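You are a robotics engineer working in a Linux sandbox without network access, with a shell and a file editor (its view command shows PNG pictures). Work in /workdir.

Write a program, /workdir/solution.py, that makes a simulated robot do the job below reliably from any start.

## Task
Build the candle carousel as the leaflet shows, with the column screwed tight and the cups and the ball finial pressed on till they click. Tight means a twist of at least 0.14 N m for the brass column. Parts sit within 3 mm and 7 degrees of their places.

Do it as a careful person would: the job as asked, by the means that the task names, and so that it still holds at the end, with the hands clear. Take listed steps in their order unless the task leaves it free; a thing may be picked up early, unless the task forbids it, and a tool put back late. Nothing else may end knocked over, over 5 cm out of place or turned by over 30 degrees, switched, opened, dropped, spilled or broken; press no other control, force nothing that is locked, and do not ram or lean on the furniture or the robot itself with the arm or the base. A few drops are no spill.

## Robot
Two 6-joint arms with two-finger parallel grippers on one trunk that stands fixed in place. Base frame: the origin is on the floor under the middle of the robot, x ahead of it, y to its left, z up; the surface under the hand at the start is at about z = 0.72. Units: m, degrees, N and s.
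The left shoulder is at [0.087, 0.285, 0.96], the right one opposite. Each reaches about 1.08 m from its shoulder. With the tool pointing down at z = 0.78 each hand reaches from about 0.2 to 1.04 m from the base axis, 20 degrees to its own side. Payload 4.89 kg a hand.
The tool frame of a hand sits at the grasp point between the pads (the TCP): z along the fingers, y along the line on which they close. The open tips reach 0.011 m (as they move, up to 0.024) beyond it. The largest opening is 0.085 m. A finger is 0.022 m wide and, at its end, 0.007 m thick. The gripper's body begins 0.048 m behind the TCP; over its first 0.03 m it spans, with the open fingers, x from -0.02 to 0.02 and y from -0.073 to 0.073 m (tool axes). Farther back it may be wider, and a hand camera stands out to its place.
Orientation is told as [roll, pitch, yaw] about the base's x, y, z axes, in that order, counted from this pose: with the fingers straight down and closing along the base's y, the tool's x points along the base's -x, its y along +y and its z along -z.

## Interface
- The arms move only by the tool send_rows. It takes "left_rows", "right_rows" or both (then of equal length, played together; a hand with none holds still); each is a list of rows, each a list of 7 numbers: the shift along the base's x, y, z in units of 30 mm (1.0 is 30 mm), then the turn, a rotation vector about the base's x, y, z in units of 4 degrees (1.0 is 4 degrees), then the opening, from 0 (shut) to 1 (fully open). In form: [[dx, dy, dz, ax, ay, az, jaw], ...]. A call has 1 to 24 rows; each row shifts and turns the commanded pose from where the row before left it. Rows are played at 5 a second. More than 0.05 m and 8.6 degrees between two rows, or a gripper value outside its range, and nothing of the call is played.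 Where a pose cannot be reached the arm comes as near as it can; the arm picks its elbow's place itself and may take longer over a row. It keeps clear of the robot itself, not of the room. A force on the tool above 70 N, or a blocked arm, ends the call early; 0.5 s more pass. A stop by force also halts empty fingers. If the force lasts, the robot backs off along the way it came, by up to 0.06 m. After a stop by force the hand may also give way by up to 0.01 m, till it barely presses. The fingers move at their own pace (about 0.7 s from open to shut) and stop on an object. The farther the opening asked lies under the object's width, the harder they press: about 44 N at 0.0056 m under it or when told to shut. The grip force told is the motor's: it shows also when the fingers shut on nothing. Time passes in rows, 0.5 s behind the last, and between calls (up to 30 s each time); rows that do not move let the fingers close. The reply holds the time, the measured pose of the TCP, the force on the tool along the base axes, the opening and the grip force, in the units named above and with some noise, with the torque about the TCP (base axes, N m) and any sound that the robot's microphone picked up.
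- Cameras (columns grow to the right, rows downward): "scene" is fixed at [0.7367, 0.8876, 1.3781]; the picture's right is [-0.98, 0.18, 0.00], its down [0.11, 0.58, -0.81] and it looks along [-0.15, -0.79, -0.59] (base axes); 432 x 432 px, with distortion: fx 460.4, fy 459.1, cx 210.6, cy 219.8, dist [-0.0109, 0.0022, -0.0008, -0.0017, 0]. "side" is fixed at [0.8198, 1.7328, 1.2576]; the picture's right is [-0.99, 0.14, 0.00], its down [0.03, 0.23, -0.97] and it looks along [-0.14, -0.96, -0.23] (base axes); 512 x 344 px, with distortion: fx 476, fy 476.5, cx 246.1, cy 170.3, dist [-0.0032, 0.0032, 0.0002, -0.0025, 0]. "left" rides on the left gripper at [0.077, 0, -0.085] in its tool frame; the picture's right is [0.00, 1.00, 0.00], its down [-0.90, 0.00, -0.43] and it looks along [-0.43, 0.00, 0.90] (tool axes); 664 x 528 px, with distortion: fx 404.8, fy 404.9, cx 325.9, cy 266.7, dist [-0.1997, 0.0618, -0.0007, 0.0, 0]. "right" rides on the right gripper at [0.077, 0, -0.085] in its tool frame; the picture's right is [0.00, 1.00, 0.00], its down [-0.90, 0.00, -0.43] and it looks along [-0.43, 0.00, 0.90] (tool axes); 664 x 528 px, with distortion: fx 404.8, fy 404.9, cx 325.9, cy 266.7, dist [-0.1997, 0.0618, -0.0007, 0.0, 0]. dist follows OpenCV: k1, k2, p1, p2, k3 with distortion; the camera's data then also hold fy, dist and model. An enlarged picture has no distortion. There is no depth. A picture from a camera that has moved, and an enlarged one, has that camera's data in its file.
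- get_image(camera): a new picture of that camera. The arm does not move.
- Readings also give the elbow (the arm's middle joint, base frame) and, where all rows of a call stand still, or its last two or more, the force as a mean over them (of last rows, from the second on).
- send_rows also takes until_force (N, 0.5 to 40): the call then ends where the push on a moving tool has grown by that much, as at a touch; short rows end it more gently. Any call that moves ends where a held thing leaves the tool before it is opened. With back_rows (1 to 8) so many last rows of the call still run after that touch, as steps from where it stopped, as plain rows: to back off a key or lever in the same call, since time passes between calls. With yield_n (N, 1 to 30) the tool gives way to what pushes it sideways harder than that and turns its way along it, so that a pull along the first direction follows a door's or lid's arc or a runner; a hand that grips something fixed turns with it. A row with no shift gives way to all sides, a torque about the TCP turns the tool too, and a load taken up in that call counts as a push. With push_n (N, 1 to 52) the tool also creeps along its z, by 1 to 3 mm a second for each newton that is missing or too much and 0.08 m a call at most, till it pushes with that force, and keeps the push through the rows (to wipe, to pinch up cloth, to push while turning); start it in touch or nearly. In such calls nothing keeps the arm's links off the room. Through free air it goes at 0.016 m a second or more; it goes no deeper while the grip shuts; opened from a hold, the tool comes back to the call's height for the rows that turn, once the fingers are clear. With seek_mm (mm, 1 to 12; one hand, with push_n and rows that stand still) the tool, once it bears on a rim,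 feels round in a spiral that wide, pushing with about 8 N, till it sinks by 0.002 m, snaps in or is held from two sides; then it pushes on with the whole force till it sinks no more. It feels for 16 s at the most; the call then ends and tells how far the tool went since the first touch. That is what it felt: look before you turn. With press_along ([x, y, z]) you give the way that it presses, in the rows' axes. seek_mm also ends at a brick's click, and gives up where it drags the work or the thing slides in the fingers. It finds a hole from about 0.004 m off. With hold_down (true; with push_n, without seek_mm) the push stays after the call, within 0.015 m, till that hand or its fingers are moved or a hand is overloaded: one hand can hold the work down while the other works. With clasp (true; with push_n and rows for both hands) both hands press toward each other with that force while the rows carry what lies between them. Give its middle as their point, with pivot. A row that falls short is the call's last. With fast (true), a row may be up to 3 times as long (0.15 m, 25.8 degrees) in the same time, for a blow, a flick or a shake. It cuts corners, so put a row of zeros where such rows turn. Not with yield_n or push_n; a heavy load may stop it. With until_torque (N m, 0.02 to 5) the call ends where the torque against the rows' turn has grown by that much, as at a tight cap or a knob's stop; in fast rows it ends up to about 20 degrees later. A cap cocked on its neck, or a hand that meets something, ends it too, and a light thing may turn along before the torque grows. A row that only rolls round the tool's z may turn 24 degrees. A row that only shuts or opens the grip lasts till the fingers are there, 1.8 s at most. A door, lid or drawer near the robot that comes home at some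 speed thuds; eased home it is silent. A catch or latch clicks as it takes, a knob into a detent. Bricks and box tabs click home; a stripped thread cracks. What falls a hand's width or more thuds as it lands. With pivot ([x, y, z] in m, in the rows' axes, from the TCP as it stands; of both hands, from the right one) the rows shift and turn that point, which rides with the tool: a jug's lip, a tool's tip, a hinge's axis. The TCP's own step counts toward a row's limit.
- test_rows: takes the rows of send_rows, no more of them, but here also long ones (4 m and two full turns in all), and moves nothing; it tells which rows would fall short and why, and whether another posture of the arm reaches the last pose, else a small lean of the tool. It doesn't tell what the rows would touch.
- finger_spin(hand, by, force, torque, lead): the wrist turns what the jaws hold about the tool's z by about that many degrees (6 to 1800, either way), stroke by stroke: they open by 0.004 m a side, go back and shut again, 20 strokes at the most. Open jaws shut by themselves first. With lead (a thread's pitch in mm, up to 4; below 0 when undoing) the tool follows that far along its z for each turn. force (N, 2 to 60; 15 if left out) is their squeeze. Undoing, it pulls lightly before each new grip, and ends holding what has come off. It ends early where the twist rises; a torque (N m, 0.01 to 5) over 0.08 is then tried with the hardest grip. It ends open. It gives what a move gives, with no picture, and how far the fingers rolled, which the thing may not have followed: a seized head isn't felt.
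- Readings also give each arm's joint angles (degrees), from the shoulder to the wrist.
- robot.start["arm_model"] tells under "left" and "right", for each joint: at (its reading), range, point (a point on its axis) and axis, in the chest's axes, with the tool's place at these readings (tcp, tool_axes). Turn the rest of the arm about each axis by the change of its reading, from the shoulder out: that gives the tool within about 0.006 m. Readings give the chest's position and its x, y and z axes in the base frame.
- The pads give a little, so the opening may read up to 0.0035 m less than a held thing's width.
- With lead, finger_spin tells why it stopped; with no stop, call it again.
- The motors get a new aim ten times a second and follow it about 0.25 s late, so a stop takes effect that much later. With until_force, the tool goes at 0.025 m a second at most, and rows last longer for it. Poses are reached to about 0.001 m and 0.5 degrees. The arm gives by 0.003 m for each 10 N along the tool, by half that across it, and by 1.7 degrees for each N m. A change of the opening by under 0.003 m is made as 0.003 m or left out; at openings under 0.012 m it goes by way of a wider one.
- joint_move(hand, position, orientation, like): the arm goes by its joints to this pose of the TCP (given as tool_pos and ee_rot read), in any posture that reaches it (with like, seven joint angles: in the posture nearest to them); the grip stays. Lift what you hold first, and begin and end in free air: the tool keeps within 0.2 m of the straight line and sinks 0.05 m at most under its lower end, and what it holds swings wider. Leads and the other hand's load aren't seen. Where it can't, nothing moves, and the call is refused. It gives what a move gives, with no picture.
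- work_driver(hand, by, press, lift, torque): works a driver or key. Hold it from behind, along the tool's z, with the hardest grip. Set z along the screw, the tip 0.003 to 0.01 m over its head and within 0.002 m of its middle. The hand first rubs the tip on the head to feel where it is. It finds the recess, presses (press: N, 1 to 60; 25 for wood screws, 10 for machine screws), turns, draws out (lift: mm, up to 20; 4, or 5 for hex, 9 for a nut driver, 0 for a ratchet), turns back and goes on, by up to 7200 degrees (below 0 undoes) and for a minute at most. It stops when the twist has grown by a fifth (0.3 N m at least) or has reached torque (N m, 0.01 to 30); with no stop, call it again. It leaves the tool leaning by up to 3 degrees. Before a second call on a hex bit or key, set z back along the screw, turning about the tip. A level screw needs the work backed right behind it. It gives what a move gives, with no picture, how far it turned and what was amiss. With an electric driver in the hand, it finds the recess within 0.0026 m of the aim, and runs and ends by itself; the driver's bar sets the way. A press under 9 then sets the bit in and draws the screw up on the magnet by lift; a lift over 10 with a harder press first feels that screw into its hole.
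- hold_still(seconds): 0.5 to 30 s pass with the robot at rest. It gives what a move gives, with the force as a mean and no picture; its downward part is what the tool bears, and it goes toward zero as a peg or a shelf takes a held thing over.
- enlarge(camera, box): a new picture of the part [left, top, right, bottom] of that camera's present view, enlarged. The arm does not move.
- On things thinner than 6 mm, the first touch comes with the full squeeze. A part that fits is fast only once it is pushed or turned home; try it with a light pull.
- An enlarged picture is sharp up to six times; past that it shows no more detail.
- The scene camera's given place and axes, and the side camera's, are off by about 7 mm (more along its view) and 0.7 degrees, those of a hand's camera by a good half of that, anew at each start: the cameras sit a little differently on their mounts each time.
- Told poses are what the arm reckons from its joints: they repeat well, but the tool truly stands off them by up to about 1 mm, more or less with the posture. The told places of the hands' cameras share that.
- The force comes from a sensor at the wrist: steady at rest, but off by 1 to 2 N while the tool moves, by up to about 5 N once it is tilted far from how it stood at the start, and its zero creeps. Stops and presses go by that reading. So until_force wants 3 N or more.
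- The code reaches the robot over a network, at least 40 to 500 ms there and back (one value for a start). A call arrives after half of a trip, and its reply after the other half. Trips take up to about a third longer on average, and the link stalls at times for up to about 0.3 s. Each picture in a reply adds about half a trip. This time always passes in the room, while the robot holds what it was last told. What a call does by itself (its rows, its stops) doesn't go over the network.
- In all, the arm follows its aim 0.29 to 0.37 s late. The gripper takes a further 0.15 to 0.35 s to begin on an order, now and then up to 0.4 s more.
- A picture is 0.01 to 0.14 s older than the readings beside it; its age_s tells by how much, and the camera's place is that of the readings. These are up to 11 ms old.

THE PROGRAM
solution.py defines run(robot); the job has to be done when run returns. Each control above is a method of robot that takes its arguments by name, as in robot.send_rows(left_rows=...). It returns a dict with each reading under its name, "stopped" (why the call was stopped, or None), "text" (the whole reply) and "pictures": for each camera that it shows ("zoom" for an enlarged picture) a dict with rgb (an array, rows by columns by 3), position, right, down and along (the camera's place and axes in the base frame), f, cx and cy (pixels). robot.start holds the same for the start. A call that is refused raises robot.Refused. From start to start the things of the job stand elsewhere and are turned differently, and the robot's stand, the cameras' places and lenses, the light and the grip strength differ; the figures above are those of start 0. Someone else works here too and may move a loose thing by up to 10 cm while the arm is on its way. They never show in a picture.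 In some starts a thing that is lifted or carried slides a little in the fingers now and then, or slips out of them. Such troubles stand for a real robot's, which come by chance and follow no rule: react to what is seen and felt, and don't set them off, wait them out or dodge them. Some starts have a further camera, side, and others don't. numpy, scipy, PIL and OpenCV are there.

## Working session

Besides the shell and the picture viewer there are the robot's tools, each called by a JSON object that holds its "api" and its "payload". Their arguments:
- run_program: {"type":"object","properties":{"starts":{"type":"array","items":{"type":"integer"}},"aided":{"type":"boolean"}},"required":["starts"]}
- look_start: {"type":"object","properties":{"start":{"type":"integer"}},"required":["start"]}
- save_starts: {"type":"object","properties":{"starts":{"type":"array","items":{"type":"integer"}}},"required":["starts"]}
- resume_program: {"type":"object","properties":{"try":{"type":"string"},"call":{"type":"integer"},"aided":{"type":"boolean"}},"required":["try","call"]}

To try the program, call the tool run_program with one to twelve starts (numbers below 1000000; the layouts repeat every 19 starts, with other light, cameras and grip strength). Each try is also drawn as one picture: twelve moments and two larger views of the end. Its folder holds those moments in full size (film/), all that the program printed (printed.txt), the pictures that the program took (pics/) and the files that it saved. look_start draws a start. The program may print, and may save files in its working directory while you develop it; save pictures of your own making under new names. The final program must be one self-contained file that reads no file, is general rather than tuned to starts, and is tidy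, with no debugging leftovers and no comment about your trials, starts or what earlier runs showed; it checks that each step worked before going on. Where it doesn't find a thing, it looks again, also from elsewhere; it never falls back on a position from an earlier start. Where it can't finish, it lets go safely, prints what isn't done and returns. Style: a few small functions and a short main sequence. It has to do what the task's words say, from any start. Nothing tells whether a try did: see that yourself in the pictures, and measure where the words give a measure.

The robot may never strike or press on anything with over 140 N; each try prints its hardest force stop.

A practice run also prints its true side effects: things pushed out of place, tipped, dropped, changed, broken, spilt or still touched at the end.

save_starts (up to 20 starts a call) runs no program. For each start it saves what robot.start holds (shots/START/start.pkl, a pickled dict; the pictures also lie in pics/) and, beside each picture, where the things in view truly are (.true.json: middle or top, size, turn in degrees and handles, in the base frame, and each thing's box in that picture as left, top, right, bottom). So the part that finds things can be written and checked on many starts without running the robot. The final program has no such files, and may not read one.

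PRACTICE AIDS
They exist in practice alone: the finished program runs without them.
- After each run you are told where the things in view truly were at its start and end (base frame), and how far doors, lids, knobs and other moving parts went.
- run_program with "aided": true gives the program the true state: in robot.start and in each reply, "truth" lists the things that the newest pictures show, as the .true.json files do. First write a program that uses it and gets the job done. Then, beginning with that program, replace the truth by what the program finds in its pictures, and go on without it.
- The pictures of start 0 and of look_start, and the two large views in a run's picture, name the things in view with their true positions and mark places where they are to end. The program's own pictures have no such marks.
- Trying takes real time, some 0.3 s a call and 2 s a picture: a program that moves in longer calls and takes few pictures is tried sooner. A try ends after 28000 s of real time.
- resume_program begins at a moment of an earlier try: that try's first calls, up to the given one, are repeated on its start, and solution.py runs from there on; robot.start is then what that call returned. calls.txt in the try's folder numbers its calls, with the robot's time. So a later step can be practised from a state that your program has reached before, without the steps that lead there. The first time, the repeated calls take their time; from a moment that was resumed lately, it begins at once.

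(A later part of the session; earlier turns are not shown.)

```bash
cd /workdir && cat src/c_vision.py
```

```text
# ---------------------------------------------------------------- fitting shapes to pictures

SURE, CERTAIN = 0.33, 0.52


def camera_of(picture):
    axes = np.column_stack([picture["right"], picture["down"], picture["along"]])
    return pose(picture["position"], Rotation.from_matrix(axes).as_matrix())


def lens_of(picture):
    matrix = [[picture["f"], 0, picture["cx"]], [0, picture.get("fy", picture["f"]), picture["cy"]], [0, 0, 1]]
    return np.array(matrix), np.array(picture.get("dist", np.zeros(5)), float)


class View:
    """An undistorted picture with the camera's pose. Screens are the things that may hide others in it."""

    def __init__(self, picture, camera, screens=()):
        self.rgb, self.camera, self.screens = cv2.undistort(picture["rgb"], *lens_of(picture)), camera, list(screens)
        self.f, self.centre = picture["f"], np.array([picture["cx"], picture["cy"]])
        self.size = np.array(self.rgb.shape[1::-1])
        self.lab = cv2.cvtColor(self.rgb.astype(np.float32) / 255, cv2.COLOR_RGB2Lab)
        self.blurs = {}

    @property
    def eye(self):
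        return self.camera[:3, 3]

    def smooth(self, blur):
        if blur not in self.blurs:
            self.blurs[blur] = cv2.GaussianBlur(self.lab, (0, 0), blur)
        return self.blurs[blur]

    def project(self, points):
        local = (np.asarray(points) - self.eye) @ self.camera[:3, :3]
        depth = np.maximum(local[..., 2], 1e-3)
        return local[..., :2] / depth[..., None] * self.f + self.centre, depth

    def rays(self, pixels):
        flat = (np.asarray(pixels) - self.centre) / self.f
        return np.concatenate([flat, np.ones_like(flat[..., :1])], -1) @ self.camera[:3, :3].T

    def on_level(self, pixels, height):
        rays = self.rays(pixels)
        return self.eye + rays * ((height - self.eye[2]) / np.minimum(rays[..., 2:], -1e-3))

    def shows(self, points, owner=None):
        pixels, _ = self.project(points)
        shown = ((pixels > 3) & (pixels < self.size - 4)).all(1)
        for screen in (screen for screen in self.screens if screen is not owner):
            shape, back = screen.kind.shape, inv(screen.place)
            eye, local = moved(back, self.eye), moved(back, points)
            near = shown & (norm(np.cross(unit(local - eye), shape.middle - eye), axis=1) < shape.radius)
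            if near.any():
                shown[near] = ~shape.hides(eye, local[near])
        return shown

    def edges(self, thing, place):
        """The points of a thing's edges that would show: in space, in the picture, and their normals there."""
        shape = thing.kind.shape
        points, along = shape.edges(moved(inv(place), self.eye), min(shape.radius / 40, 1 * MM + shape.radius / 200))
        points, along = moved(place, points), along @ place[:3, :3].T
        shown = self.shows(points, thing)
        points, along = points[shown], along[shown]
        pixels, _ = self.project(points)
        tangents = unit(self.project(points + 0.1 * MM * along)[0] - pixels)
        return points, pixels, tangents[:, ::-1] * (-1, 1)


class Probe:
    """The picture's edges that lie across the edges of a thing at this place, within reach of them."""

    def __init__(self, view, thing, place, reach):
        self.view = view
        self.points, pixels, normals = view.edges(thing, place)
        self.count = len(pixels)
        depth = view.project(self.points)[1]
        self.slope = ((normals @ view.camera[:3, :2].T)
                      - ((pixels - view.centre) * normals).sum(1)[:, None] / view.f * view.camera[:3, 2])
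        scale = view.f / norm(moved(place, thing.kind.shape.middle) - view.eye)
        self.reach = max(reach, 0.7 / scale)
        stride = max(1, min(round(self.reach * scale / 5), 4))
        half = int(np.ceil(2.5 * self.reach * scale / stride)) + 2
        offsets = np.arange(-half, half + 1) * stride
        self.strength = self.found = np.zeros((0, 1))
        if not self.count:
            return
        profile = 0
        for aside in (-1.5 * stride, 0, 1.5 * stride):
            spots = (pixels + aside * normals[:, ::-1] * (1, -1))[:, None] + normals[:, None] * offsets[:, None]
            profile += cv2.remap(view.smooth(0.9 * stride), spots.astype(np.float32), None, cv2.INTER_LINEAR,
                                 borderMode=cv2.BORDER_REPLICATE) / 3
        change = norm(profile[:, 2:] - profile[:, :-2], axis=2)
        before, here, after = change[:, :-2], change[:, 1:-1], change[:, 2:]
        peak = (here > before) & (here >= after)
        fine = np.where(peak, (after - before) / np.maximum(4 * here - 2 * before - 2 * after, 1e-6), 0)
        self.found = (offsets[2:-2] + fine * stride) * (depth / view.f)[:, None]
        self.strength = peak * np.maximum(here - 0.8, 0) / (here + 2.5)

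    def match(self, shift):
        """Distance to the best edge, and its weight, once the shape's edges have shifted so far."""
        gap = self.found - shift[:, None]
        weight = self.strength * np.exp(-0.5 * (gap / self.reach) ** 2)
        best = np.arange(self.count), weight.argmax(1)
        return self.found[best], weight[best]

    def by_step(self, about):
        """How the edges shift in the picture with a step (shift, rotation) about a point."""
        return np.hstack([self.slope, np.cross(self.points - about, self.slope)])


def settle(probes, jacobians, stiffness, offset):
    """The step that best lays the probed edges on the picture's, against a spring to the first guess."""
    step = np.zeros(len(offset))
    for _ in range(5):
        left, right = stiffness.copy(), -stiffness @ offset
        for probe, jacobian in zip(probes, jacobians):
            found, weight = probe.match(jacobian @ step)
            weighted = jacobian.T * weight / (3 * probe.reach) ** 2
            left, right = left + weighted @ jacobian, right + weighted @ found
        step = np.linalg.solve(left, right)
    return step


def spring(sigma, axes=np.eye(3)):
    """The stiffness for three shifts (mm) and three turns (degrees) that are expected along these axes."""
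    both = np.kron(np.eye(2), axes)
    return both @ np.diag(1 / np.r_[np.multiply(sigma[:3], MM), np.radians(sigma[3:])] ** 2) @ both.T


def fit(thing, guess, views, stiffness, reaches=(2, 1, 0.5, 0.25, 0.15), anchor=None):
    """The pose near the guess at which the thing's edges lie on those of the pictures."""
    centre = pose(thing.kind.shape.middle)
    place, anchor = guess @ centre, (guess if anchor is None else anchor) @ centre
    for reach in reaches:
        probes = [Probe(view, thing, place @ inv(centre), reach * MM) for view in views]
        jacobians = [probe.by_step(place[:3, 3]) for probe in probes]
        place = stepped(place, settle(probes, jacobians, stiffness, step_between(anchor, place)))
    return place @ inv(centre)


def agreement(thing, place, views, reach=0.3):
    """How well the thing's edges are borne out, from 0 to 1; it takes more than a few edges to score."""
    probes = [Probe(view, thing, place, reach * MM) for view in views]
    return sum(probe.match(np.zeros(probe.count))[1].sum() for probe in probes) / (sum(p.count for p in probes) + 25)


def locate(thing, views, *sigmas, axes=np.eye(3)):
    """The agreement and the pose of the best of several fits near a thing's pose. Each sigma tells how far off
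    that pose may be, as for spring(); a later, wider one has to do clearly better."""
    centre, best = pose(thing.kind.shape.middle), (-1, thing.place)
    for rank, sigma in enumerate(sigmas):
        spans = np.r_[np.multiply(sigma[:3], MM), np.radians(sigma[3:])]
        sweeps = spans * np.repeat([1, thing.kind.shape.radius], 3) / MM
        nudges = (np.kron(np.eye(2), axes) * spans).T[sweeps > 0.9]
        reaches = np.geomspace(np.clip(sweeps.max(), 1, 3), 0.15, 6)
        for nudge in [np.zeros(6), *(share * nudge for share in (0.6, -0.6, 1.3, -1.3) for nudge in nudges)]:
            if best[0] < CERTAIN:
                guess = stepped(best[1] @ centre, nudge) @ inv(centre)
                place = fit(thing, guess, views, spring(sigma, axes), reaches, thing.place)
                best = max(best, (agreement(thing, place, views) - 0.04 * rank, place), key=lambda found: found[0])
    return best


def calibrate(base, views):
    """The error of a hand camera's mount, from its views of the base from several sides."""
    told, first, error = [view.camera for view in views], base.place, np.eye(4)
    stiffness = block_diag(spring((10, 10, 0.05, 0.02, 0.02, 5)), spring((4, 4, 4, 0.5, 0.5, 0.5)))
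    for reach in (6, 4, 3, 2, 1, 0.6, 0.4, 0.3, 0.2, 0.2):
        probes = [Probe(view, base, base.place, reach * MM) for view in views]
        jacobians = [np.hstack([probe.by_step(base.place[:3, 3]),
                                -probe.by_step(probe.view.eye) @ np.kron(np.eye(2), probe.view.camera[:3, :3])])
                     for probe in probes]
        step = settle(probes, jacobians, stiffness,
                      np.r_[step_between(first, base.place), step_between(np.eye(4), error)])
        base.place, error = stepped(base.place, step[:6]), error @ stepped(np.eye(4), step[6:])
        for view, camera in zip(views, told):
            view.camera = camera @ error
    return error


# ---------------------------------------------------------------- searching pictures for a shape

def coloured(rgb, colour):
    """The mask of the pixels that may have this colour."""
    red, green, blue = np.log(cv2.GaussianBlur(rgb, (0, 0), 1) + 8.0).transpose(2, 0, 1)
    warm, yellow = red - green, green - blue
    return {"red": (warm > 0.7) & (yellow < 0.4),
            "brass": (yellow > 0.55) & (yellow - warm > 0.4) & (warm > -0.1),
            "wood": (warm > 0) & (warm < 0.6) & (yellow < 0.7),
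            "green": (warm < -0.04) & (yellow > -0.03) & ((green < 4.9) | (warm < -0.15)),
            "pale": (warm > -0.04) & (yellow < 0.22),
            "brown": warm > 0}[colour]


def match_plan(kind, views, yaws, allowed):
    """The pose (with a score up to 1) at which a large thing's plan best covers its colour on the table."""
    cell = 4 * MM
    xs, ys = np.arange(-0.1, 1.45, cell), np.arange(-1, 1, cell)
    points = grid(xs, ys, [TABLE + 4 * MM])
    votes, seen = np.zeros(len(points)), np.zeros(len(points))
    for view in views:
        shown = view.shows(points)
        column, row = view.project(points[shown])[0].astype(int).T
        votes[shown] += coloured(view.rgb, kind.colour)[row, column]
        seen += shown
    cover = np.minimum(1.5 * votes / np.maximum(seen, 1), 1).reshape(len(xs), -1).astype(np.float32)
    offsets = grid(*[np.arange(-65, 66) * cell] * 2, [0])
    usable, best = allowed(points), (-1, np.eye(4))
    for yaw in yaws:
        x, y, _ = moved(turn(Z, -yaw), offsets).T / MM
        plan = np.zeros(len(offsets), np.float32)
        for value, (x0, x1), (y0, y1) in PLANS[kind]:
            plan[(x0 < x) & (x < x1) & (y0 < y) & (y < y1)] = value
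        scores = cv2.filter2D(cover, -1, plan.reshape(131, 131) / plan.clip(0).sum()).ravel() * usable
        if scores.max() > best[0]:
            best = scores.max(), pose([*points[scores.argmax(), :2], TABLE]) @ turn(Z, yaw)
    return best


def find_trays(views, yaws):
    """The two trays, and the frame between them whose x leads away from the robot, across the bench."""
    score, parts = match_plan(PARTS_TRAY, views, yaws, lambda points: True)
    other, vanes = match_plan(VANE_TRAY, views, yaws,
                              lambda points: np.abs(norm(points - parts[:3, 3], axis=1) - 0.55) < 0.25)
    if min(score, other) < 0.2:
        raise Trouble("the two green trays are not in sight")
    middle, across = (parts + vanes)[:3, 3] / 2, np.cross((parts - vanes)[:3, 3], Z)
    frame = pose(middle) @ turn(Z, heading(across * np.sign(across @ middle)))
    return [Thing(PARTS_TRAY, parts), Thing(VANE_TRAY, vanes)], frame


def edge_maps(view, shrink, known):
    """For twelve directions, how near each pixel is to an edge that the known things don't explain."""
    lab = cv2.resize(view.smooth(round(0.6 / shrink, 1)), None, fx=shrink, fy=shrink, interpolation=cv2.INTER_AREA)
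    down, right = np.gradient(lab, axis=(0, 1))
    maps = np.stack([norm(right * np.cos(a) + down * np.sin(a), axis=2) for a in np.arange(12) * np.pi / 12])
    top = maps.max(0) + 1e-6
    maps = (maps / top) ** 12 * top ** 2 / (top ** 2 + 1.5 ** 2)
    unexplained = np.ones(top.shape, np.uint8)
    for thing in known:
        corners = view.project(thing.corners)[0] * shrink
        for face in np.clip(corners, -1e4, 1e4)[thing.kind.shape.faces].astype(np.int32):
            cv2.fillConvexPoly(unexplained, face, 0)
    maps *= cv2.erode(unexplained, np.ones((3, 3)))
    maps = [cv2.blur(cv2.dilate(one, np.ones((3, 3))), (3, 3)) for one in maps.astype(np.float32)]
    return np.pad(maps, ((0, 0), (1, 1), (1, 1)), constant_values=0.15)


def guesses(kind, rest, view, ground, known):
    """Poses (with a score) in which a thing resting so would explain edges of the picture.

    ground(points) gives the height on which it would rest there, or nan where it can't be."""
    shape = kind.shape
    slack = np.clip(shape.radius / 35, 1.3 * MM, 4 * MM)
    spot = moved(rest, kind.spot)
    distance = (view.eye[2] - TABLE - spot[2]) / max(-view.rays(view.size / 2)[2], 0.3)
    shrink = min(1.0, 1.3 * distance / (view.f * slack))
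    maps = edge_maps(view, shrink, known)
    mask = cv2.dilate(coloured(view.rgb, kind.colour).astype(np.uint8), np.ones((5, 5)))
    cells = grid(np.arange(1, maps.shape[2] - 3, 2), np.arange(1, maps.shape[1] - 3, 2))
    pixels = (cells + 0.5) / shrink - 0.5
    heights = ground(view.on_level(pixels, TABLE + spot[2]))
    keep = np.isfinite(heights) & (mask[pixels[:, 1].astype(int), pixels[:, 0].astype(int)] > 0)
    cells, spots = cells[keep], view.on_level(pixels[keep], heights[keep, None] + spot[2])
    tile = np.clip(4 * slack * distance / np.ptp(moved(rest, shape.points)[:, 2]), 10 * MM, 100 * MM)
    tiles = np.floor(spots[:, :2] / tile) @ (1, 1000)
    span = (kind.repeat or 1) if abs(rest[2, 2]) > 0.99 else 360
    for members in (np.flatnonzero(tiles == number) for number in np.unique(tiles)):
        centre, scored = spots[members].mean(0), []
        for yaw in np.arange(0, span, np.clip(np.degrees(4 * slack / shape.radius), 6, 15)):
            place = pose(centre - spot) @ turn(Z, yaw) @ rest
            points, along = shape.edges(moved(inv(place), view.eye), shape.radius / 8)
            at = view.project(moved(place, points))[0]
            tangent = view.project(moved(place, points + 0.1 * MM * along))[0] - at
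            bins = np.round(np.arctan2(tangent[:, 0], -tangent[:, 1]) * 12 / np.pi).astype(int) % 12
            at = cells[members, None] + 1 + np.round((at - view.project(centre)[0]) * shrink).astype(int)
            scores = maps[bins, at[..., 1].clip(0, maps.shape[1] - 1), at[..., 0].clip(0, maps.shape[2] - 1)].mean(1)
            scored.append((scores.max(), pose(spots[members[scores.argmax()]] - centre) @ place))
        yield from sorted(scored, key=lambda guess: -guess[0])[:2]


def views_of(point, views):
    return [view for view in views if np.all(np.abs(view.project(point)[0] / view.size - 0.5) < 0.5)]


def search(kind, rest, views, ground, known, tries=8):
    """Things of a kind that may rest in about this way, with their agreement, the best first."""
    found = sorted((guess for view in views for guess in guesses(kind, rest, view, ground, known)),
                   key=lambda guess: -guess[0])
    loose = (6, 6, 4, 10, 10, 10) if kind in KIT else (15, 15, 2, 0.01, 0.01, 8)
    tried, fitted = [], []
    for score, place in found:
        if len(tried) == tries or score < 0.5 * found[0][0]:
            break
        if any(np.abs(moved(place, kind.shape.points[::5]) - moved(other, kind.shape.points[::5])).max() < 6 * MM
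               for other in tried):
            continue
        tried.append(place)
        seen = views_of(moved(place, kind.spot), views)
        thing = Thing(kind, place)
        askew = fit(thing, place, seen, spring(loose), (3, 2, 1, 0.5))
        flat = fit(thing, askew, seen, spring((15, 15, 0.1, 0.2, 0.2, 15)), (1.5, 1, 0.5), place)
        scores = agreement(thing, flat, seen), agreement(thing, askew, seen) - 0.04
        thing.place, thing.doubt = (flat, 0.3) if scores[0] > scores[1] else (askew, 2)
        fitted.append((max(scores), thing))
    return sorted(fitted, key=lambda result: -result[0])
```

```bash
cd /workdir && cat src/d_arm.py
```

```text
# ---------------------------------------------------------------- the arms

DOWN = pose(axes=np.diag([-1.0, 1, -1]))
SHOULDER, UPPER_ARM, FOREARM, WRIST_ASIDE, WRIST, TOOL = (0.06, 0.42, 0), 0.425, 0.3921, 0.134, 0.1, 0.242
LOWEST, HIGHEST = np.array([[-165, -90, 10, -60, 15, -170], [165, 105, 152, 265, 165, 170]])
RAISE = np.array([0, -1, 0, -1, 0, 0])
PARKED = np.array([-25, -12, 112, 100, 90, -25])
AROUND = unit(np.vstack([np.eye(3), -np.eye(3), grid(*[(-1, 1)] * 3)]))
BEAM = moved(shift(z=-200), Shape([block((-60, 185), (-560, 560), (-35, 40))]).surface(20 * MM))


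def fingertip(opening):
    """How far the fingers reach beyond the TCP at this opening (both in mm)."""
    return np.sqrt(57 ** 2 - (opening / 2 - 6) ** 2) - 32.7


@cache
def gripper_boxes(opening):
    """The gripper as boxes in the tool frame: the ranges of x, y, z and a rounding about z, in mm."""
    half, tip = opening / 2, fingertip(opening)
    boxes = [(-22, 22, -half - 36, half + 36, -100, -47, 0), (-22, 22, -66, 66, -100, -55, 0),
             (0, 0, 0, 0, -305, -97, 41), (-58, -30, -22, 22, -123, -79, 0), (62, 103, -19, 19, -118, -78, 0),
             (30, 70, -12, 12, -125, -92, 0)]
    for x, inner, outer, far, near in ((11, 0, 7, 37.5, 0), (11, 5, 13, 45, 6), (19, 4, 32, 75, 41)):
        boxes += [(-x, x, half + inner, half + outer, tip - far, tip - near, 0),
                  (-x, x, -half - outer, -half - inner, tip - far, tip - near, 0)]
    return np.array(boxes)


@cache
def gripper_kind(opening):
    """The fingers and their base, a little oversize, as they hide things from the hand's camera."""
    boxes = np.delete(gripper_boxes(opening), [1, 2, 3, 4, 5], 0)[:, :6] + (-0.8, 0.8) * 3
    return Kind("gripper", Shape([block(*box.reshape(3, 2)) for box in boxes]))


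def box_around(shape):
    return np.append(np.column_stack([shape.points.min(0), shape.points.max(0)]).ravel() / MM, 0)[None]


def room_around(frame, boxes, points):
    """The distance (mm, 30 at most) from boxes in a frame to the table and to the nearest point."""
    low, high, rounding = boxes[:, 0:6:2], boxes[:, 1:6:2], boxes[:, 6]
    up = frame[2, :3]
    lowest = np.minimum(low * up, high * up).sum(1) - rounding * norm(up[:2])
    local = (points - frame[:3, 3]) @ frame[:3, :3] / MM
    local = local[((local > low.min(0) - 30) & (local < high.max(0) + 30)).all(1), None]
    outside = np.maximum(np.maximum(low - local, local - high), 0)
    gaps = np.hypot(np.maximum(np.hypot(outside[..., 0], outside[..., 1]) - rounding, 0), outside[..., 2])
    return min(gaps.min(initial=30), (frame[2, 3] - TABLE) / MM + lowest.min())


class Arm:
    """The geometry of one arm. Joints are the six angles that move, in degrees."""

    def __init__(self, side, chest):
        self.sign = 1 if side == "right" else -1
        self.shoulder = chest + np.multiply(SHOULDER, (1, -self.sign, 1))

    def frames(self, joints):
        """The tool's pose, and the points where the links meet, from the shoulder to the TCP."""
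        pan, lift, elbow, nod, lean, roll = np.radians(joints) * (self.sign, 1, 1, 1, 1, self.sign)
        out, aside = np.array([np.cos(pan), np.sin(pan), 0]), self.sign * np.array([-np.sin(pan), np.cos(pan), 0])
        upper, fore, up, link = (out * np.sin(a) + Z * np.cos(a) for a in (
            lift, lift + elbow, lift + elbow - nod, lift + elbow - nod + np.pi / 2))
        z = aside * np.cos(lean) - up * np.sin(lean)
        x = np.cross(link, z) * np.sin(roll) - link * np.cos(roll)
        points = np.cumsum([self.shoulder, UPPER_ARM * upper, FOREARM * fore, WRIST_ASIDE * aside, WRIST * link,
                            TOOL * z], axis=0)
        return pose(points[-1], np.column_stack([x, np.cross(z, x), z])), points

    def solve(self, tools):
        """The joints for each of the tool's poses; nan where it is out of reach."""
        x, y, z, place = np.moveaxis(np.asarray(tools)[..., :3, :], -1, 0)
        wrist = place - TOOL * z - self.shoulder
        with np.errstate(invalid="ignore"):
            pan = np.arctan2(wrist[..., 1], wrist[..., 0]) - self.sign * np.arcsin(
                WRIST_ASIDE / norm(wrist[..., :2], axis=-1))
            out = np.stack([np.cos(pan), np.sin(pan), 0 * pan], -1)
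            lean = np.arccos(self.sign * (z * np.cross(Z, out)).sum(-1))
            tip = np.arctan2(-(z * out).sum(-1), -z[..., 2])
            link = out * np.cos(tip)[..., None] - Z * np.sin(tip)[..., None]
            far, high = ((wrist - WRIST * link) * out).sum(-1), (wrist - WRIST * link)[..., 2]
            elbow = np.arccos((far ** 2 + high ** 2 - UPPER_ARM ** 2 - FOREARM ** 2) / (2 * UPPER_ARM * FOREARM))
        lift = np.arctan2(far, high) - np.arctan2(FOREARM * np.sin(elbow), UPPER_ARM + FOREARM * np.cos(elbow))
        roll = self.sign * np.arctan2((link * y).sum(-1), -(link * x).sum(-1))
        joints = np.degrees(np.stack([self.sign * pan, lift, elbow, lift + elbow - tip, lean, roll], -1))
        return np.where(((joints > LOWEST) & (joints < HIGHEST)).all(-1, keepdims=True), joints, np.nan)

    def cloud(self, joints):
        """Points round the whole arm."""
        tool, points = self.frames(joints)
        spine = np.vstack([*np.linspace(points[:-2], points[1:-1], 14), np.linspace(points[-2], points[-1], 8)[:5]])
        corners = np.vstack([grid(*box[:6].reshape(3, 2)) for box in gripper_boxes(40)])
        return np.vstack([*(spine[:, None] + 0.065 * AROUND), moved(tool, corners * MM)])

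    def room(self, joints, points):
        """The distance (mm) from the forearm and the wrist to the nearest point."""
        links = self.frames(joints)[1][1:5]
        points = points[points[:, 2] > links[:, 2].min() - 0.1]
        spine = np.vstack(np.linspace(links[:-1], links[1:], 12))
        return cKDTree(spine).query(points, distance_upper_bound=0.1)[0].min(initial=0.1) / MM - 62


def strain(joints):
    """A cost for postures near the ends of the arm's reach; infinite beyond them."""
    elbow, lean, roll = joints[..., 2], joints[..., 4], joints[..., 5]
    excess = np.stack([32 - elbow, elbow - 135, np.abs(lean - 90) - 50, np.abs(roll) - 155])
    return np.nan_to_num(excess.clip(0).sum(0), nan=np.inf)


def eased(poses):
    """Splits a path into calls of rows that start and end gently."""
    steps = np.array([step_between(a, b) for a, b in zip(poses, poses[1:])])
    effort = np.r_[0, np.cumsum(np.maximum(norm(steps[:, :3], axis=1) / 0.045, norm(steps[:, 3:], axis=1) / 0.14))]
    calls = int(effort[-1] / 21) + 1
    count = min(int(effort[-1] / calls) + 3, 24)
    pace = np.minimum(1, 0.4 * np.minimum(np.arange(count) + 1, count - np.arange(count)))
    for call in range(calls):
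        at = np.interp((call + np.cumsum(pace) / pace.sum()) / calls * effort[-1], effort, np.arange(len(poses)))
        index = np.minimum(at.astype(int), len(steps) - 1)
        yield [stepped(poses[k], steps[k] * share) for k, share in zip(index, at - index)]


class Link:
    """The robot, with the readings of its latest replies and a count of the snaps it has heard."""

    def __init__(self, robot):
        self.robot, self.readings, self.snaps = robot, dict(robot.start), 0

    def call(self, control, **arguments):
        try:
            reply = getattr(self.robot, control)(**arguments)
        except self.robot.Refused as refusal:
            raise Trouble(f"{control} was refused: {refusal}") from None
        self.readings.update(reply)
        self.snaps += "snap" in str(reply.get("heard"))
        return reply


class Hand:
    """An arm with its gripper and camera. The grip is the held part's pose in the tool frame, the span its width."""

    def __init__(self, link, side):
        self.link, self.side = link, side
        self.arm = Arm(side, np.array(link.readings["chest position"]))
        picture = link.readings["pictures"][side]
        self.lens, self.picture_size = lens_of(picture), np.array(picture["rgb"].shape[1::-1])
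        self.mount, self.mount_error = inv(self.pose) @ camera_of(picture), np.eye(4)
        self.opening, self.tare = 85, np.zeros(3)
        self.held, self.grip, self.span = None, None, 0

    def reading(self, name):
        return np.array(self.link.readings[f"{self.side}_{name}"])

    @property
    def pose(self):
        axes = Rotation.from_euler("xyz", self.reading("ee_rot"), degrees=True).as_matrix()
        return pose(self.reading("tool_pos"), axes) @ DOWN

    @property
    def joints(self):
        return np.delete(self.reading("joint angles"), 2)

    @property
    def width(self):
        return float(self.reading("width")) / MM

    @property
    def twist(self):
        return self.reading("ft_torque")[2]

    def command(self, rows, **options):
        reply = self.link.call("send_rows", **{f"{self.side}_rows": [[*row, self.opening / 85] for row in rows]},
                               **options)
        if self.held:
            self.held.place = self.pose @ self.grip
        return reply["stopped"]

    def send(self, poses, **options):
        """Goes through these poses, a row each; returns why it was stopped, if it was."""
        steps = [step_between(a, b) for a, b in zip([self.pose, *poses], poses)]
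        return self.command([[*step[:3] / 0.03, *np.degrees(step[3:]) / 4] for step in steps], **options)

    def set_jaws(self, opening):
        self.opening = opening
        self.send([self.pose])

    def follow(self, path):
        for poses in eased([self.pose, *path]):
            stopped = self.send(poses)
            miss = step_between(self.pose, poses[-1])
            if stopped or norm(miss[:3]) > 5 * MM or norm(miss[3:]) > 0.04:
                raise Trouble(f"the {self.side} arm was stopped on its way: {stopped or 'it fell short'}")

    def move(self, tool):
        self.follow([tool])

    def rise(self, millimetres):
        self.move(shift(z=millimetres) @ self.pose)

    def feel(self, tool, force=6):
        """Goes straight to a pose, but stops at a touch; tells whether there was one."""
        step = step_between(self.pose, tool)
        count = min(int(max(norm(step[:3]) / (4 * MM), norm(step[3:]) / 0.05)) + 1, 24)
        self.tare = self.reading("force")
        return self.send([stepped(self.pose, step * (k + 1) / count) for k in range(count)], until_force=force)

    def settle(self, tool):
        """Takes out what a move has left of the way to a pose."""
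        for _ in range(2):
            miss = step_between(self.pose, tool)
            if norm(miss[:3]) > 0.25 * MM or norm(miss[3:]) > 0.006:
                self.send([tool])

    def press(self, force):
        self.send([self.pose] * 5, push_n=force, press_along=[0, 0, -1])

    def relax(self):
        """Takes back the push that the arm keeps up after a press."""
        for _ in range(4):
            push = self.reading("force")[2] - self.tare[2]
            if push > 2.5:
                self.send([shift(z=0.33 * push) @ self.pose])

    def roll(self, degrees, **options):
        """Rolls the upright hand about its axis, clockwise as seen from above."""
        count = int(abs(degrees) / 21) + 1
        return self.command([[0, 0, 0, 0, 0, -degrees / count / 4]] * count, **options)

    def room(self, joints, points, opening, loaded=False):
        """The distance (mm) from the arm, the gripper and its load to the nearest obstacle."""
        tool = self.arm.frames(joints)[0]
        gaps = [self.arm.room(joints, points), room_around(tool, gripper_boxes(round(opening)), points)]
        if loaded:
            gaps.append(room_around(tool @ self.grip, box_around(self.held.kind.shape), points))
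        return min(gaps)

    def routes(self, goal):
        """Paths of the joints to a goal: the direct one, and ever higher hops."""
        ends = np.array([self.joints, goal])
        places = np.array([self.arm.frames(joints)[0][:3, 3] for joints in ends])
        levers = norm((places - self.arm.shoulder)[:, :2], axis=1)
        yield np.linspace(*ends, 30)
        for level in places[:, 2].max() + np.array([0, 0.04, 0.08, 0.13, 0.2, 0.28]):
            tops = ends + np.degrees((level - places[:, 2]) / levers)[:, None] * RAISE
            path = np.vstack([np.linspace(ends[0], tops[0], 7)[:-1], np.linspace(*tops, 22),
                              np.linspace(tops[1], ends[1], 7)[1:]])
            path[1:-1] = (path[:-2] + path[1:-1] + path[2:]) / 3
            yield path

    def travel(self, goal, points):
        """Goes to these joint angles by a way that keeps clear of the points."""
        opening = self.width if self.held else max(self.width, self.opening)
        best = np.inf, None
        for rank, path in enumerate(self.routes(goal)):
            if 3 * rank >= best[0] or not ((path > LOWEST - 5) & (path < HIGHEST + 5)).all():
                continue
            room = np.array([self.room(joints, points, opening, self.held) for joints in path])
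            cost = 3 * rank + (np.maximum(22 - room, 0) ** 2).sum() / 10
            if cost < best[0] and room[2:].min() > min(3, room[0], room[-1] - 1):
                best = cost, path
        if best[1] is None:
            raise Trouble(f"the {self.side} arm has no free way")
        self.follow([self.arm.frames(joints)[0] for joints in best[1][1:]])

    def snap(self, points, margin, screens):
        """An enlarged picture of these points and so many mm around them, from where the hand is."""
        local = moved(inv(self.pose @ self.mount @ self.mount_error), points)
        local = (local[:, None] + margin * MM * np.array([X, -X, Y, -Y])).reshape(-1, 3)
        local[:, 2] = np.maximum(local[:, 2], 0.8 * norm(local[:, :2], axis=1))
        pixels = cv2.projectPoints(local, np.zeros(3), np.zeros(3), *self.lens)[0][:, 0].clip(0, self.picture_size)
        share = np.clip((np.ptp(pixels, axis=0) / self.picture_size).max(), 1 / 6, 1)
        size = share * self.picture_size
        corner = np.clip((pixels.min(0) + pixels.max(0) - size) / 2, 0, self.picture_size - size)
        box = [int(edge) for edge in (*corner, *(corner + size))]
        picture = self.link.call("enlarge", camera=self.side, box=box)["pictures"]["zoom"]
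        fingers = Thing(gripper_kind(round(self.width)), self.pose)
        view = View(picture, camera_of(picture) @ self.mount_error, [fingers, *screens])
        view.hand = self
        return view
```

```bash
cd /workdir && cat src/e_bench.py
```

```text
# ---------------------------------------------------------------- keeping track of the bench

STANCES = np.array([turn(Z, yaw) @ turn(Y, pitch) @ turn(X, roll) @ DOWN
                    for yaw, pitch, roll in grid(range(0, 360, 15), range(-45, 31, 15), (-20, 0, 20))])
GAZE = np.array([-0.27, 0, 0.963])
SWEEPS = ((0, 0, 15), (-0.08, 0, 30), (0.05, 50, 0), (0, -50, -10))
FIXTURES = (PARTS_TRAY, VANE_TRAY, LEAFLET)


class Bench:
    """The two hands, and what is known of the things before them."""

    def __init__(self, robot):
        self.link = Link(robot)
        self.hands = [Hand(self.link, side) for side in HANDS]
        self.active, self.base = self.hands[0], Thing(BASE, np.eye(4))
        self.things, self.frame, self.sweeps = [], np.eye(4), itertools.cycle(SWEEPS)

    def all(self, *kinds):
        return [thing for thing in self.things if thing.kind in kinds]

    def loose(self, *kinds):
        return [thing for thing in self.all(*kinds) if not thing.host]

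    def fitted(self, *kinds):
        return [thing for thing in self.all(*kinds) if thing.host]

    def missing(self, kind):
        return KIT[kind] - len(self.all(kind))

    def open_seats(self, kind):
        """The (host, seat) pairs that still wait for a part of this kind."""
        host_kind, seats = SEATS[kind][:2]
        return [(host, seat) for host in ([self.base] if host_kind is BASE else self.fitted(host_kind)) for seat in seats
                if not any(part.host is host and norm((part.seat - seat)[:2, 3]) < 4 * MM for part in self.all(kind))]

    def forget(self, thing):
        self.things.remove(thing)
        for guest in [part for part in self.things if part.host is thing]:
            self.forget(guest)

    def add(self, thing, views):
        self.things.append(thing)
        for view in views:
            view.screens.append(thing)

    # -------- moving about and looking

    def other(self, hand):
        return self.hands[hand is self.hands[0]]

    def obstacles(self, hand, without=None, other_joints=PARKED):
        clouds = [thing.cloud for thing in self.things if thing not in (hand.held, without)]
        return np.vstack([BEAM, self.other(hand).arm.cloud(other_joints), *clouds])

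    def park(self, hand):
        if np.abs(hand.joints - PARKED).max() > 3:
            hand.travel(PARKED, self.obstacles(hand, other_joints=self.other(hand).joints))

    def go(self, hand, tool):
        """Brings a hand to a pose, with the other out of its way."""
        self.park(self.other(hand))
        self.active = hand
        hand.travel(hand.arm.solve(tool), self.obstacles(hand))

    def snap(self, points, margin):
        return self.active.snap(points, margin, self.things)

    def look(self, point, distance, radius, yaw, pitch=15, hands=None):
        """A picture of a point from so far away, with the tool as nearly at this yaw and pitch as it can be."""
        wanted, options = (turn(Z, yaw) @ turn(Y, pitch) @ DOWN)[:3, :3], []
        for hand in hands or ([self.active] if self.active.held else self.hands):
            tools = pose(point) @ STANCES @ pose(-distance * GAZE - hand.mount[:3, 3])
            joints, axes = hand.arm.solve(tools), tools[:, :3, :3]
            costs = (strain(joints) + angle(axes @ GAZE, wanted @ GAZE) + 0.2 * angle(axes[..., 1], wanted[:, 1])
                     + 40 * norm(point - hand.arm.shoulder) + 5 * (hand is not self.active))
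            points = self.obstacles(hand)
            free = (k for k in np.argsort(costs)
                    if np.isfinite(costs[k]) and hand.room(joints[k], points, 85, hand.held) > 25)
            options += [(costs[k], hand, tools[k]) for k in itertools.islice(free, 1)]
        if not options:
            raise Trouble("no hand can look at a place")
        _, hand, tool = min(options, key=lambda option: option[0])
        hand.opening = 0 if hand.held else 85
        self.go(hand, tool)
        return self.snap([point], radius / MM)

    def sweep(self):
        """Pictures all along the bench, each time from another side."""
        ahead, yaw, pitch = next(self.sweeps)
        places = [moved(self.frame, (ahead, y, 0)) for y in (-0.35, -0.18, 0, 0.18, 0.35)]
        if norm(places[0] - self.active.pose[:3, 3]) > norm(places[-1] - self.active.pose[:3, 3]):
            places.reverse()
        return [self.look(place, 0.37, 0.22, heading(self.frame[:3, 0]) + yaw, pitch) for place in places]

    # -------- finding things

    def ground(self, points):
        """The height of what a loose thing would lie on at these points; nan off the work area."""
        heights = np.where((np.abs(moved(inv(self.frame), points)[:, :2]) < (0.25, 0.6)).all(1), TABLE, np.nan)
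        for thing in self.all(*FIXTURES, BASE):
            local, shape = moved(inv(thing.place), points)[:, :2], thing.kind.shape
            inside = ((local > shape.points.min(0)[:2]) & (local < shape.points.max(0)[:2])).all(1)
            if thing.kind is BASE:
                inside = norm(local, axis=1) < 80 * MM
            heights[inside] = TABLE + {BASE: 20, LEAFLET: np.nan}.get(thing.kind, 8) * MM
        return heights

    def confirm(self, thing, views, *sigmas, axes=np.eye(3)):
        """Corrects a thing's pose by the pictures; tells whether it is there."""
        score, place = locate(thing, views, *sigmas, axes=axes)
        if score > SURE:
            thing.place = place
        return score > SURE

    def track(self, host, view):
        """Corrects where the carousel stands, and how its hub is turned, by a picture of one of its parts."""
        spin = {BASE: 3, HUB: 5}.get(host.kind, 0.02)
        score, place = locate(host, [view], *[(2 * k, 2 * k, 0.02, 0.02, 0.02, spin * k) for k in (1, 4)])
        if score < SURE - 0.05:
            raise Trouble(f"the {host.kind.name} is no longer where it was")
        self.base.place = pose((place - host.place)[:3, 3]) @ self.base.place
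        host.place = place

    def overlaps(self, thing):
        tree = cKDTree(thing.cloud)
        return any(np.isfinite(tree.query(other.cloud, distance_upper_bound=3 * MM)[0]).mean() > 0.15
                   for other in self.all(*KIT))

    def find_parts(self, views):
        """Adds the parts that are still missing, from the racks and from wherever they may lie."""
        for tray in self.all(*RACKS):
            kind, homes = RACKS[tray.kind]
            for thing in (Thing(kind, tray.place @ home) for home in homes):
                seen = views_of(thing.spot, views)
                if (self.missing(kind) and not self.overlaps(thing)
                        and any(self.confirm(thing, [view], (2, 2, 0.1, 0.3, 0.3, 1)) for view in seen)):
                    self.add(thing, views)
        for kind in KIT:
            found = []
            for rest in kind.rests:
                if sum(score > 0.45 for score, _ in found) < self.missing(kind):
                    found += search(kind, rest, views, self.ground, self.all(*KIT), 5 + 3 * self.missing(kind))
                    found = distinct(found)
            for score, thing in found:
                if score > SURE and self.missing(kind) and not self.overlaps(thing):
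                    self.add(thing, views)

    def find_base(self, views):
        """Finds the base; of the four turns in which it looks the same, it gets that nearest to its last one."""
        found = search(BASE, BASE.rests[0], views, lambda points: TABLE + 0 * self.ground(points), [], 4)
        if not found or found[0][0] < 0.15:
            raise Trouble("the base is not in sight")
        place = found[0][1].place
        quarters = round(heading((inv(place) @ self.base.place)[:3, 0]) / 90)
        self.base.place = pose([*place[:2, 3], TABLE]) @ turn(Z, heading(place[:3, 0]) + 90 * quarters)

    def find_fixtures(self, views):
        yaws = heading(self.frame[:3, 0]) + np.arange(-20, 21, 2)
        trays, frame = find_trays(views, yaws)
        score, place = match_plan(LEAFLET, views, yaws, lambda points: (
            np.abs(moved(inv(frame), points)[:, :2] - (0.2, 0)) < (0.15, 0.5)).all(1))
        self.frame, fixtures = frame, trays + [Thing(LEAFLET, place)] * int(score > 0.4)
        for thing in fixtures:
            thing.place = fit(thing, thing.place, views, spring((10, 10, 0.02, 0.01, 0.01, 3)), (8, 5, 3, 2, 1))
            self.things = [other for other in self.things if other.kind is not thing.kind] + [thing]

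    def calibrate(self, hand):
        """Finds out how the hand's camera sits on its mount, and where the base is."""
        centre = moved(self.base.place, (0, 0, 0.02))
        away = heading(centre - hand.arm.shoulder)
        hand.mount_error = np.eye(4)
        views = [self.look(centre, 0.27, 0.11, away + yaw, pitch, [hand])
                 for yaw, pitch in ((-60, -15), (0, 15), (60, -15))]
        self.find_base(views[1:2])
        hand.mount_error = calibrate(self.base, views)
        if min(agreement(self.base, self.base.place, [view]) for view in views) < 0.28:
            raise Trouble(f"the {hand.side} camera's views of the base disagree")

    def take_stock(self, views):
        """Finds the fixtures and the loose parts in pictures of the whole bench."""
        self.find_fixtures(views)
        for view in views:
            view.screens[1:] = self.things
        self.find_parts(views)

    def get_bearings(self):
        """Finds the base, calibrates the cameras on it, and takes stock."""
        pictures = [self.link.robot.start["pictures"][name] for name in ("scene", *HANDS)]
        self.frame = find_trays([View(picture, camera_of(picture)) for picture in pictures], range(0, 360, 10))[1]
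        self.things = [Thing(LEAFLET, self.frame @ shift(110, y)) for y in (-400, 0, 400)]
        for hand in self.hands:
            hand.mount_error = np.eye(4)
        views = self.sweep()
        for view in views:
            del view.screens[1:]
        self.find_fixtures(views)
        self.find_base(views)
        self.things.append(self.base)
        for hand in (self.active, self.other(self.active)):
            self.calibrate(hand)
        for view in views:
            view.camera = view.camera @ view.hand.mount_error
        self.take_stock(views)

    # -------- checking the carousel

    def check_seat(self, part, views):
        """Tells whether a part is seen in its seat (True), elsewhere or not at all (False), or is hidden (None).
        A part that is seen askew or standing high becomes a loose one."""
        sigmas = (1, 1, 0.3, 1, 1, 1), (2, 2, 5, 5, 5, 2)
        score, place = max((locate(part, [view], *sigmas) for view in views), key=lambda found: found[0])
        off = step_between(part.place, place)
        if score > SURE and (norm(off[:3]) > 4 * MM or angle(place[:3, 2], Z) > 6.5):
            part.host, part.doubt, part.place = None, 2, place
            return False
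        hidden = max(len(view.edges(part, part.place)[0]) for view in views) < 60
        return True if score > SURE else None if score > 0.22 or hidden else False

    def inspect(self):
        """Looks the carousel over from two sides, and notes which parts really sit in it."""
        centre = moved(self.base.place, (0, 0, 0.09))
        views = []
        for yaw in (-70, 70):
            views.append(self.look(centre, 0.33, 0.13, heading(self.frame[:3, 0]) + yaw, -20))
            self.track(self.base, views[-1])
        for kind in KIT:
            for part in self.fitted(kind):
                if kind is HUB:
                    self.confirm(part, views[-1:], (1, 1, 0.02, 0.02, 0.02, 20))
                if self.check_seat(part, views) is False and part.host:
                    self.forget(part)
            for host, seat in self.open_seats(kind):
                part = Thing(kind, seat @ shift(z=SEATS[kind][3]), host)
                if self.missing(kind) and (self.check_seat(part, views) or not part.host):
                    self.add(part, views)

    def survey(self):
        """Finds everything anew."""
        self.things = [thing for thing in self.things if thing not in self.loose(*KIT)]
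        views = self.sweep()
        self.find_base(views)
        self.inspect()
        self.take_stock(views)


def distinct(found):
    """The best of each group of finds that lie at one spot, the best first."""
    kept = []
    for score, thing in sorted(found, key=lambda find: -find[0]):
        if all(norm(thing.spot - other.spot) > 15 * MM for _, other in kept):
            kept.append((score, thing))
    return kept
```

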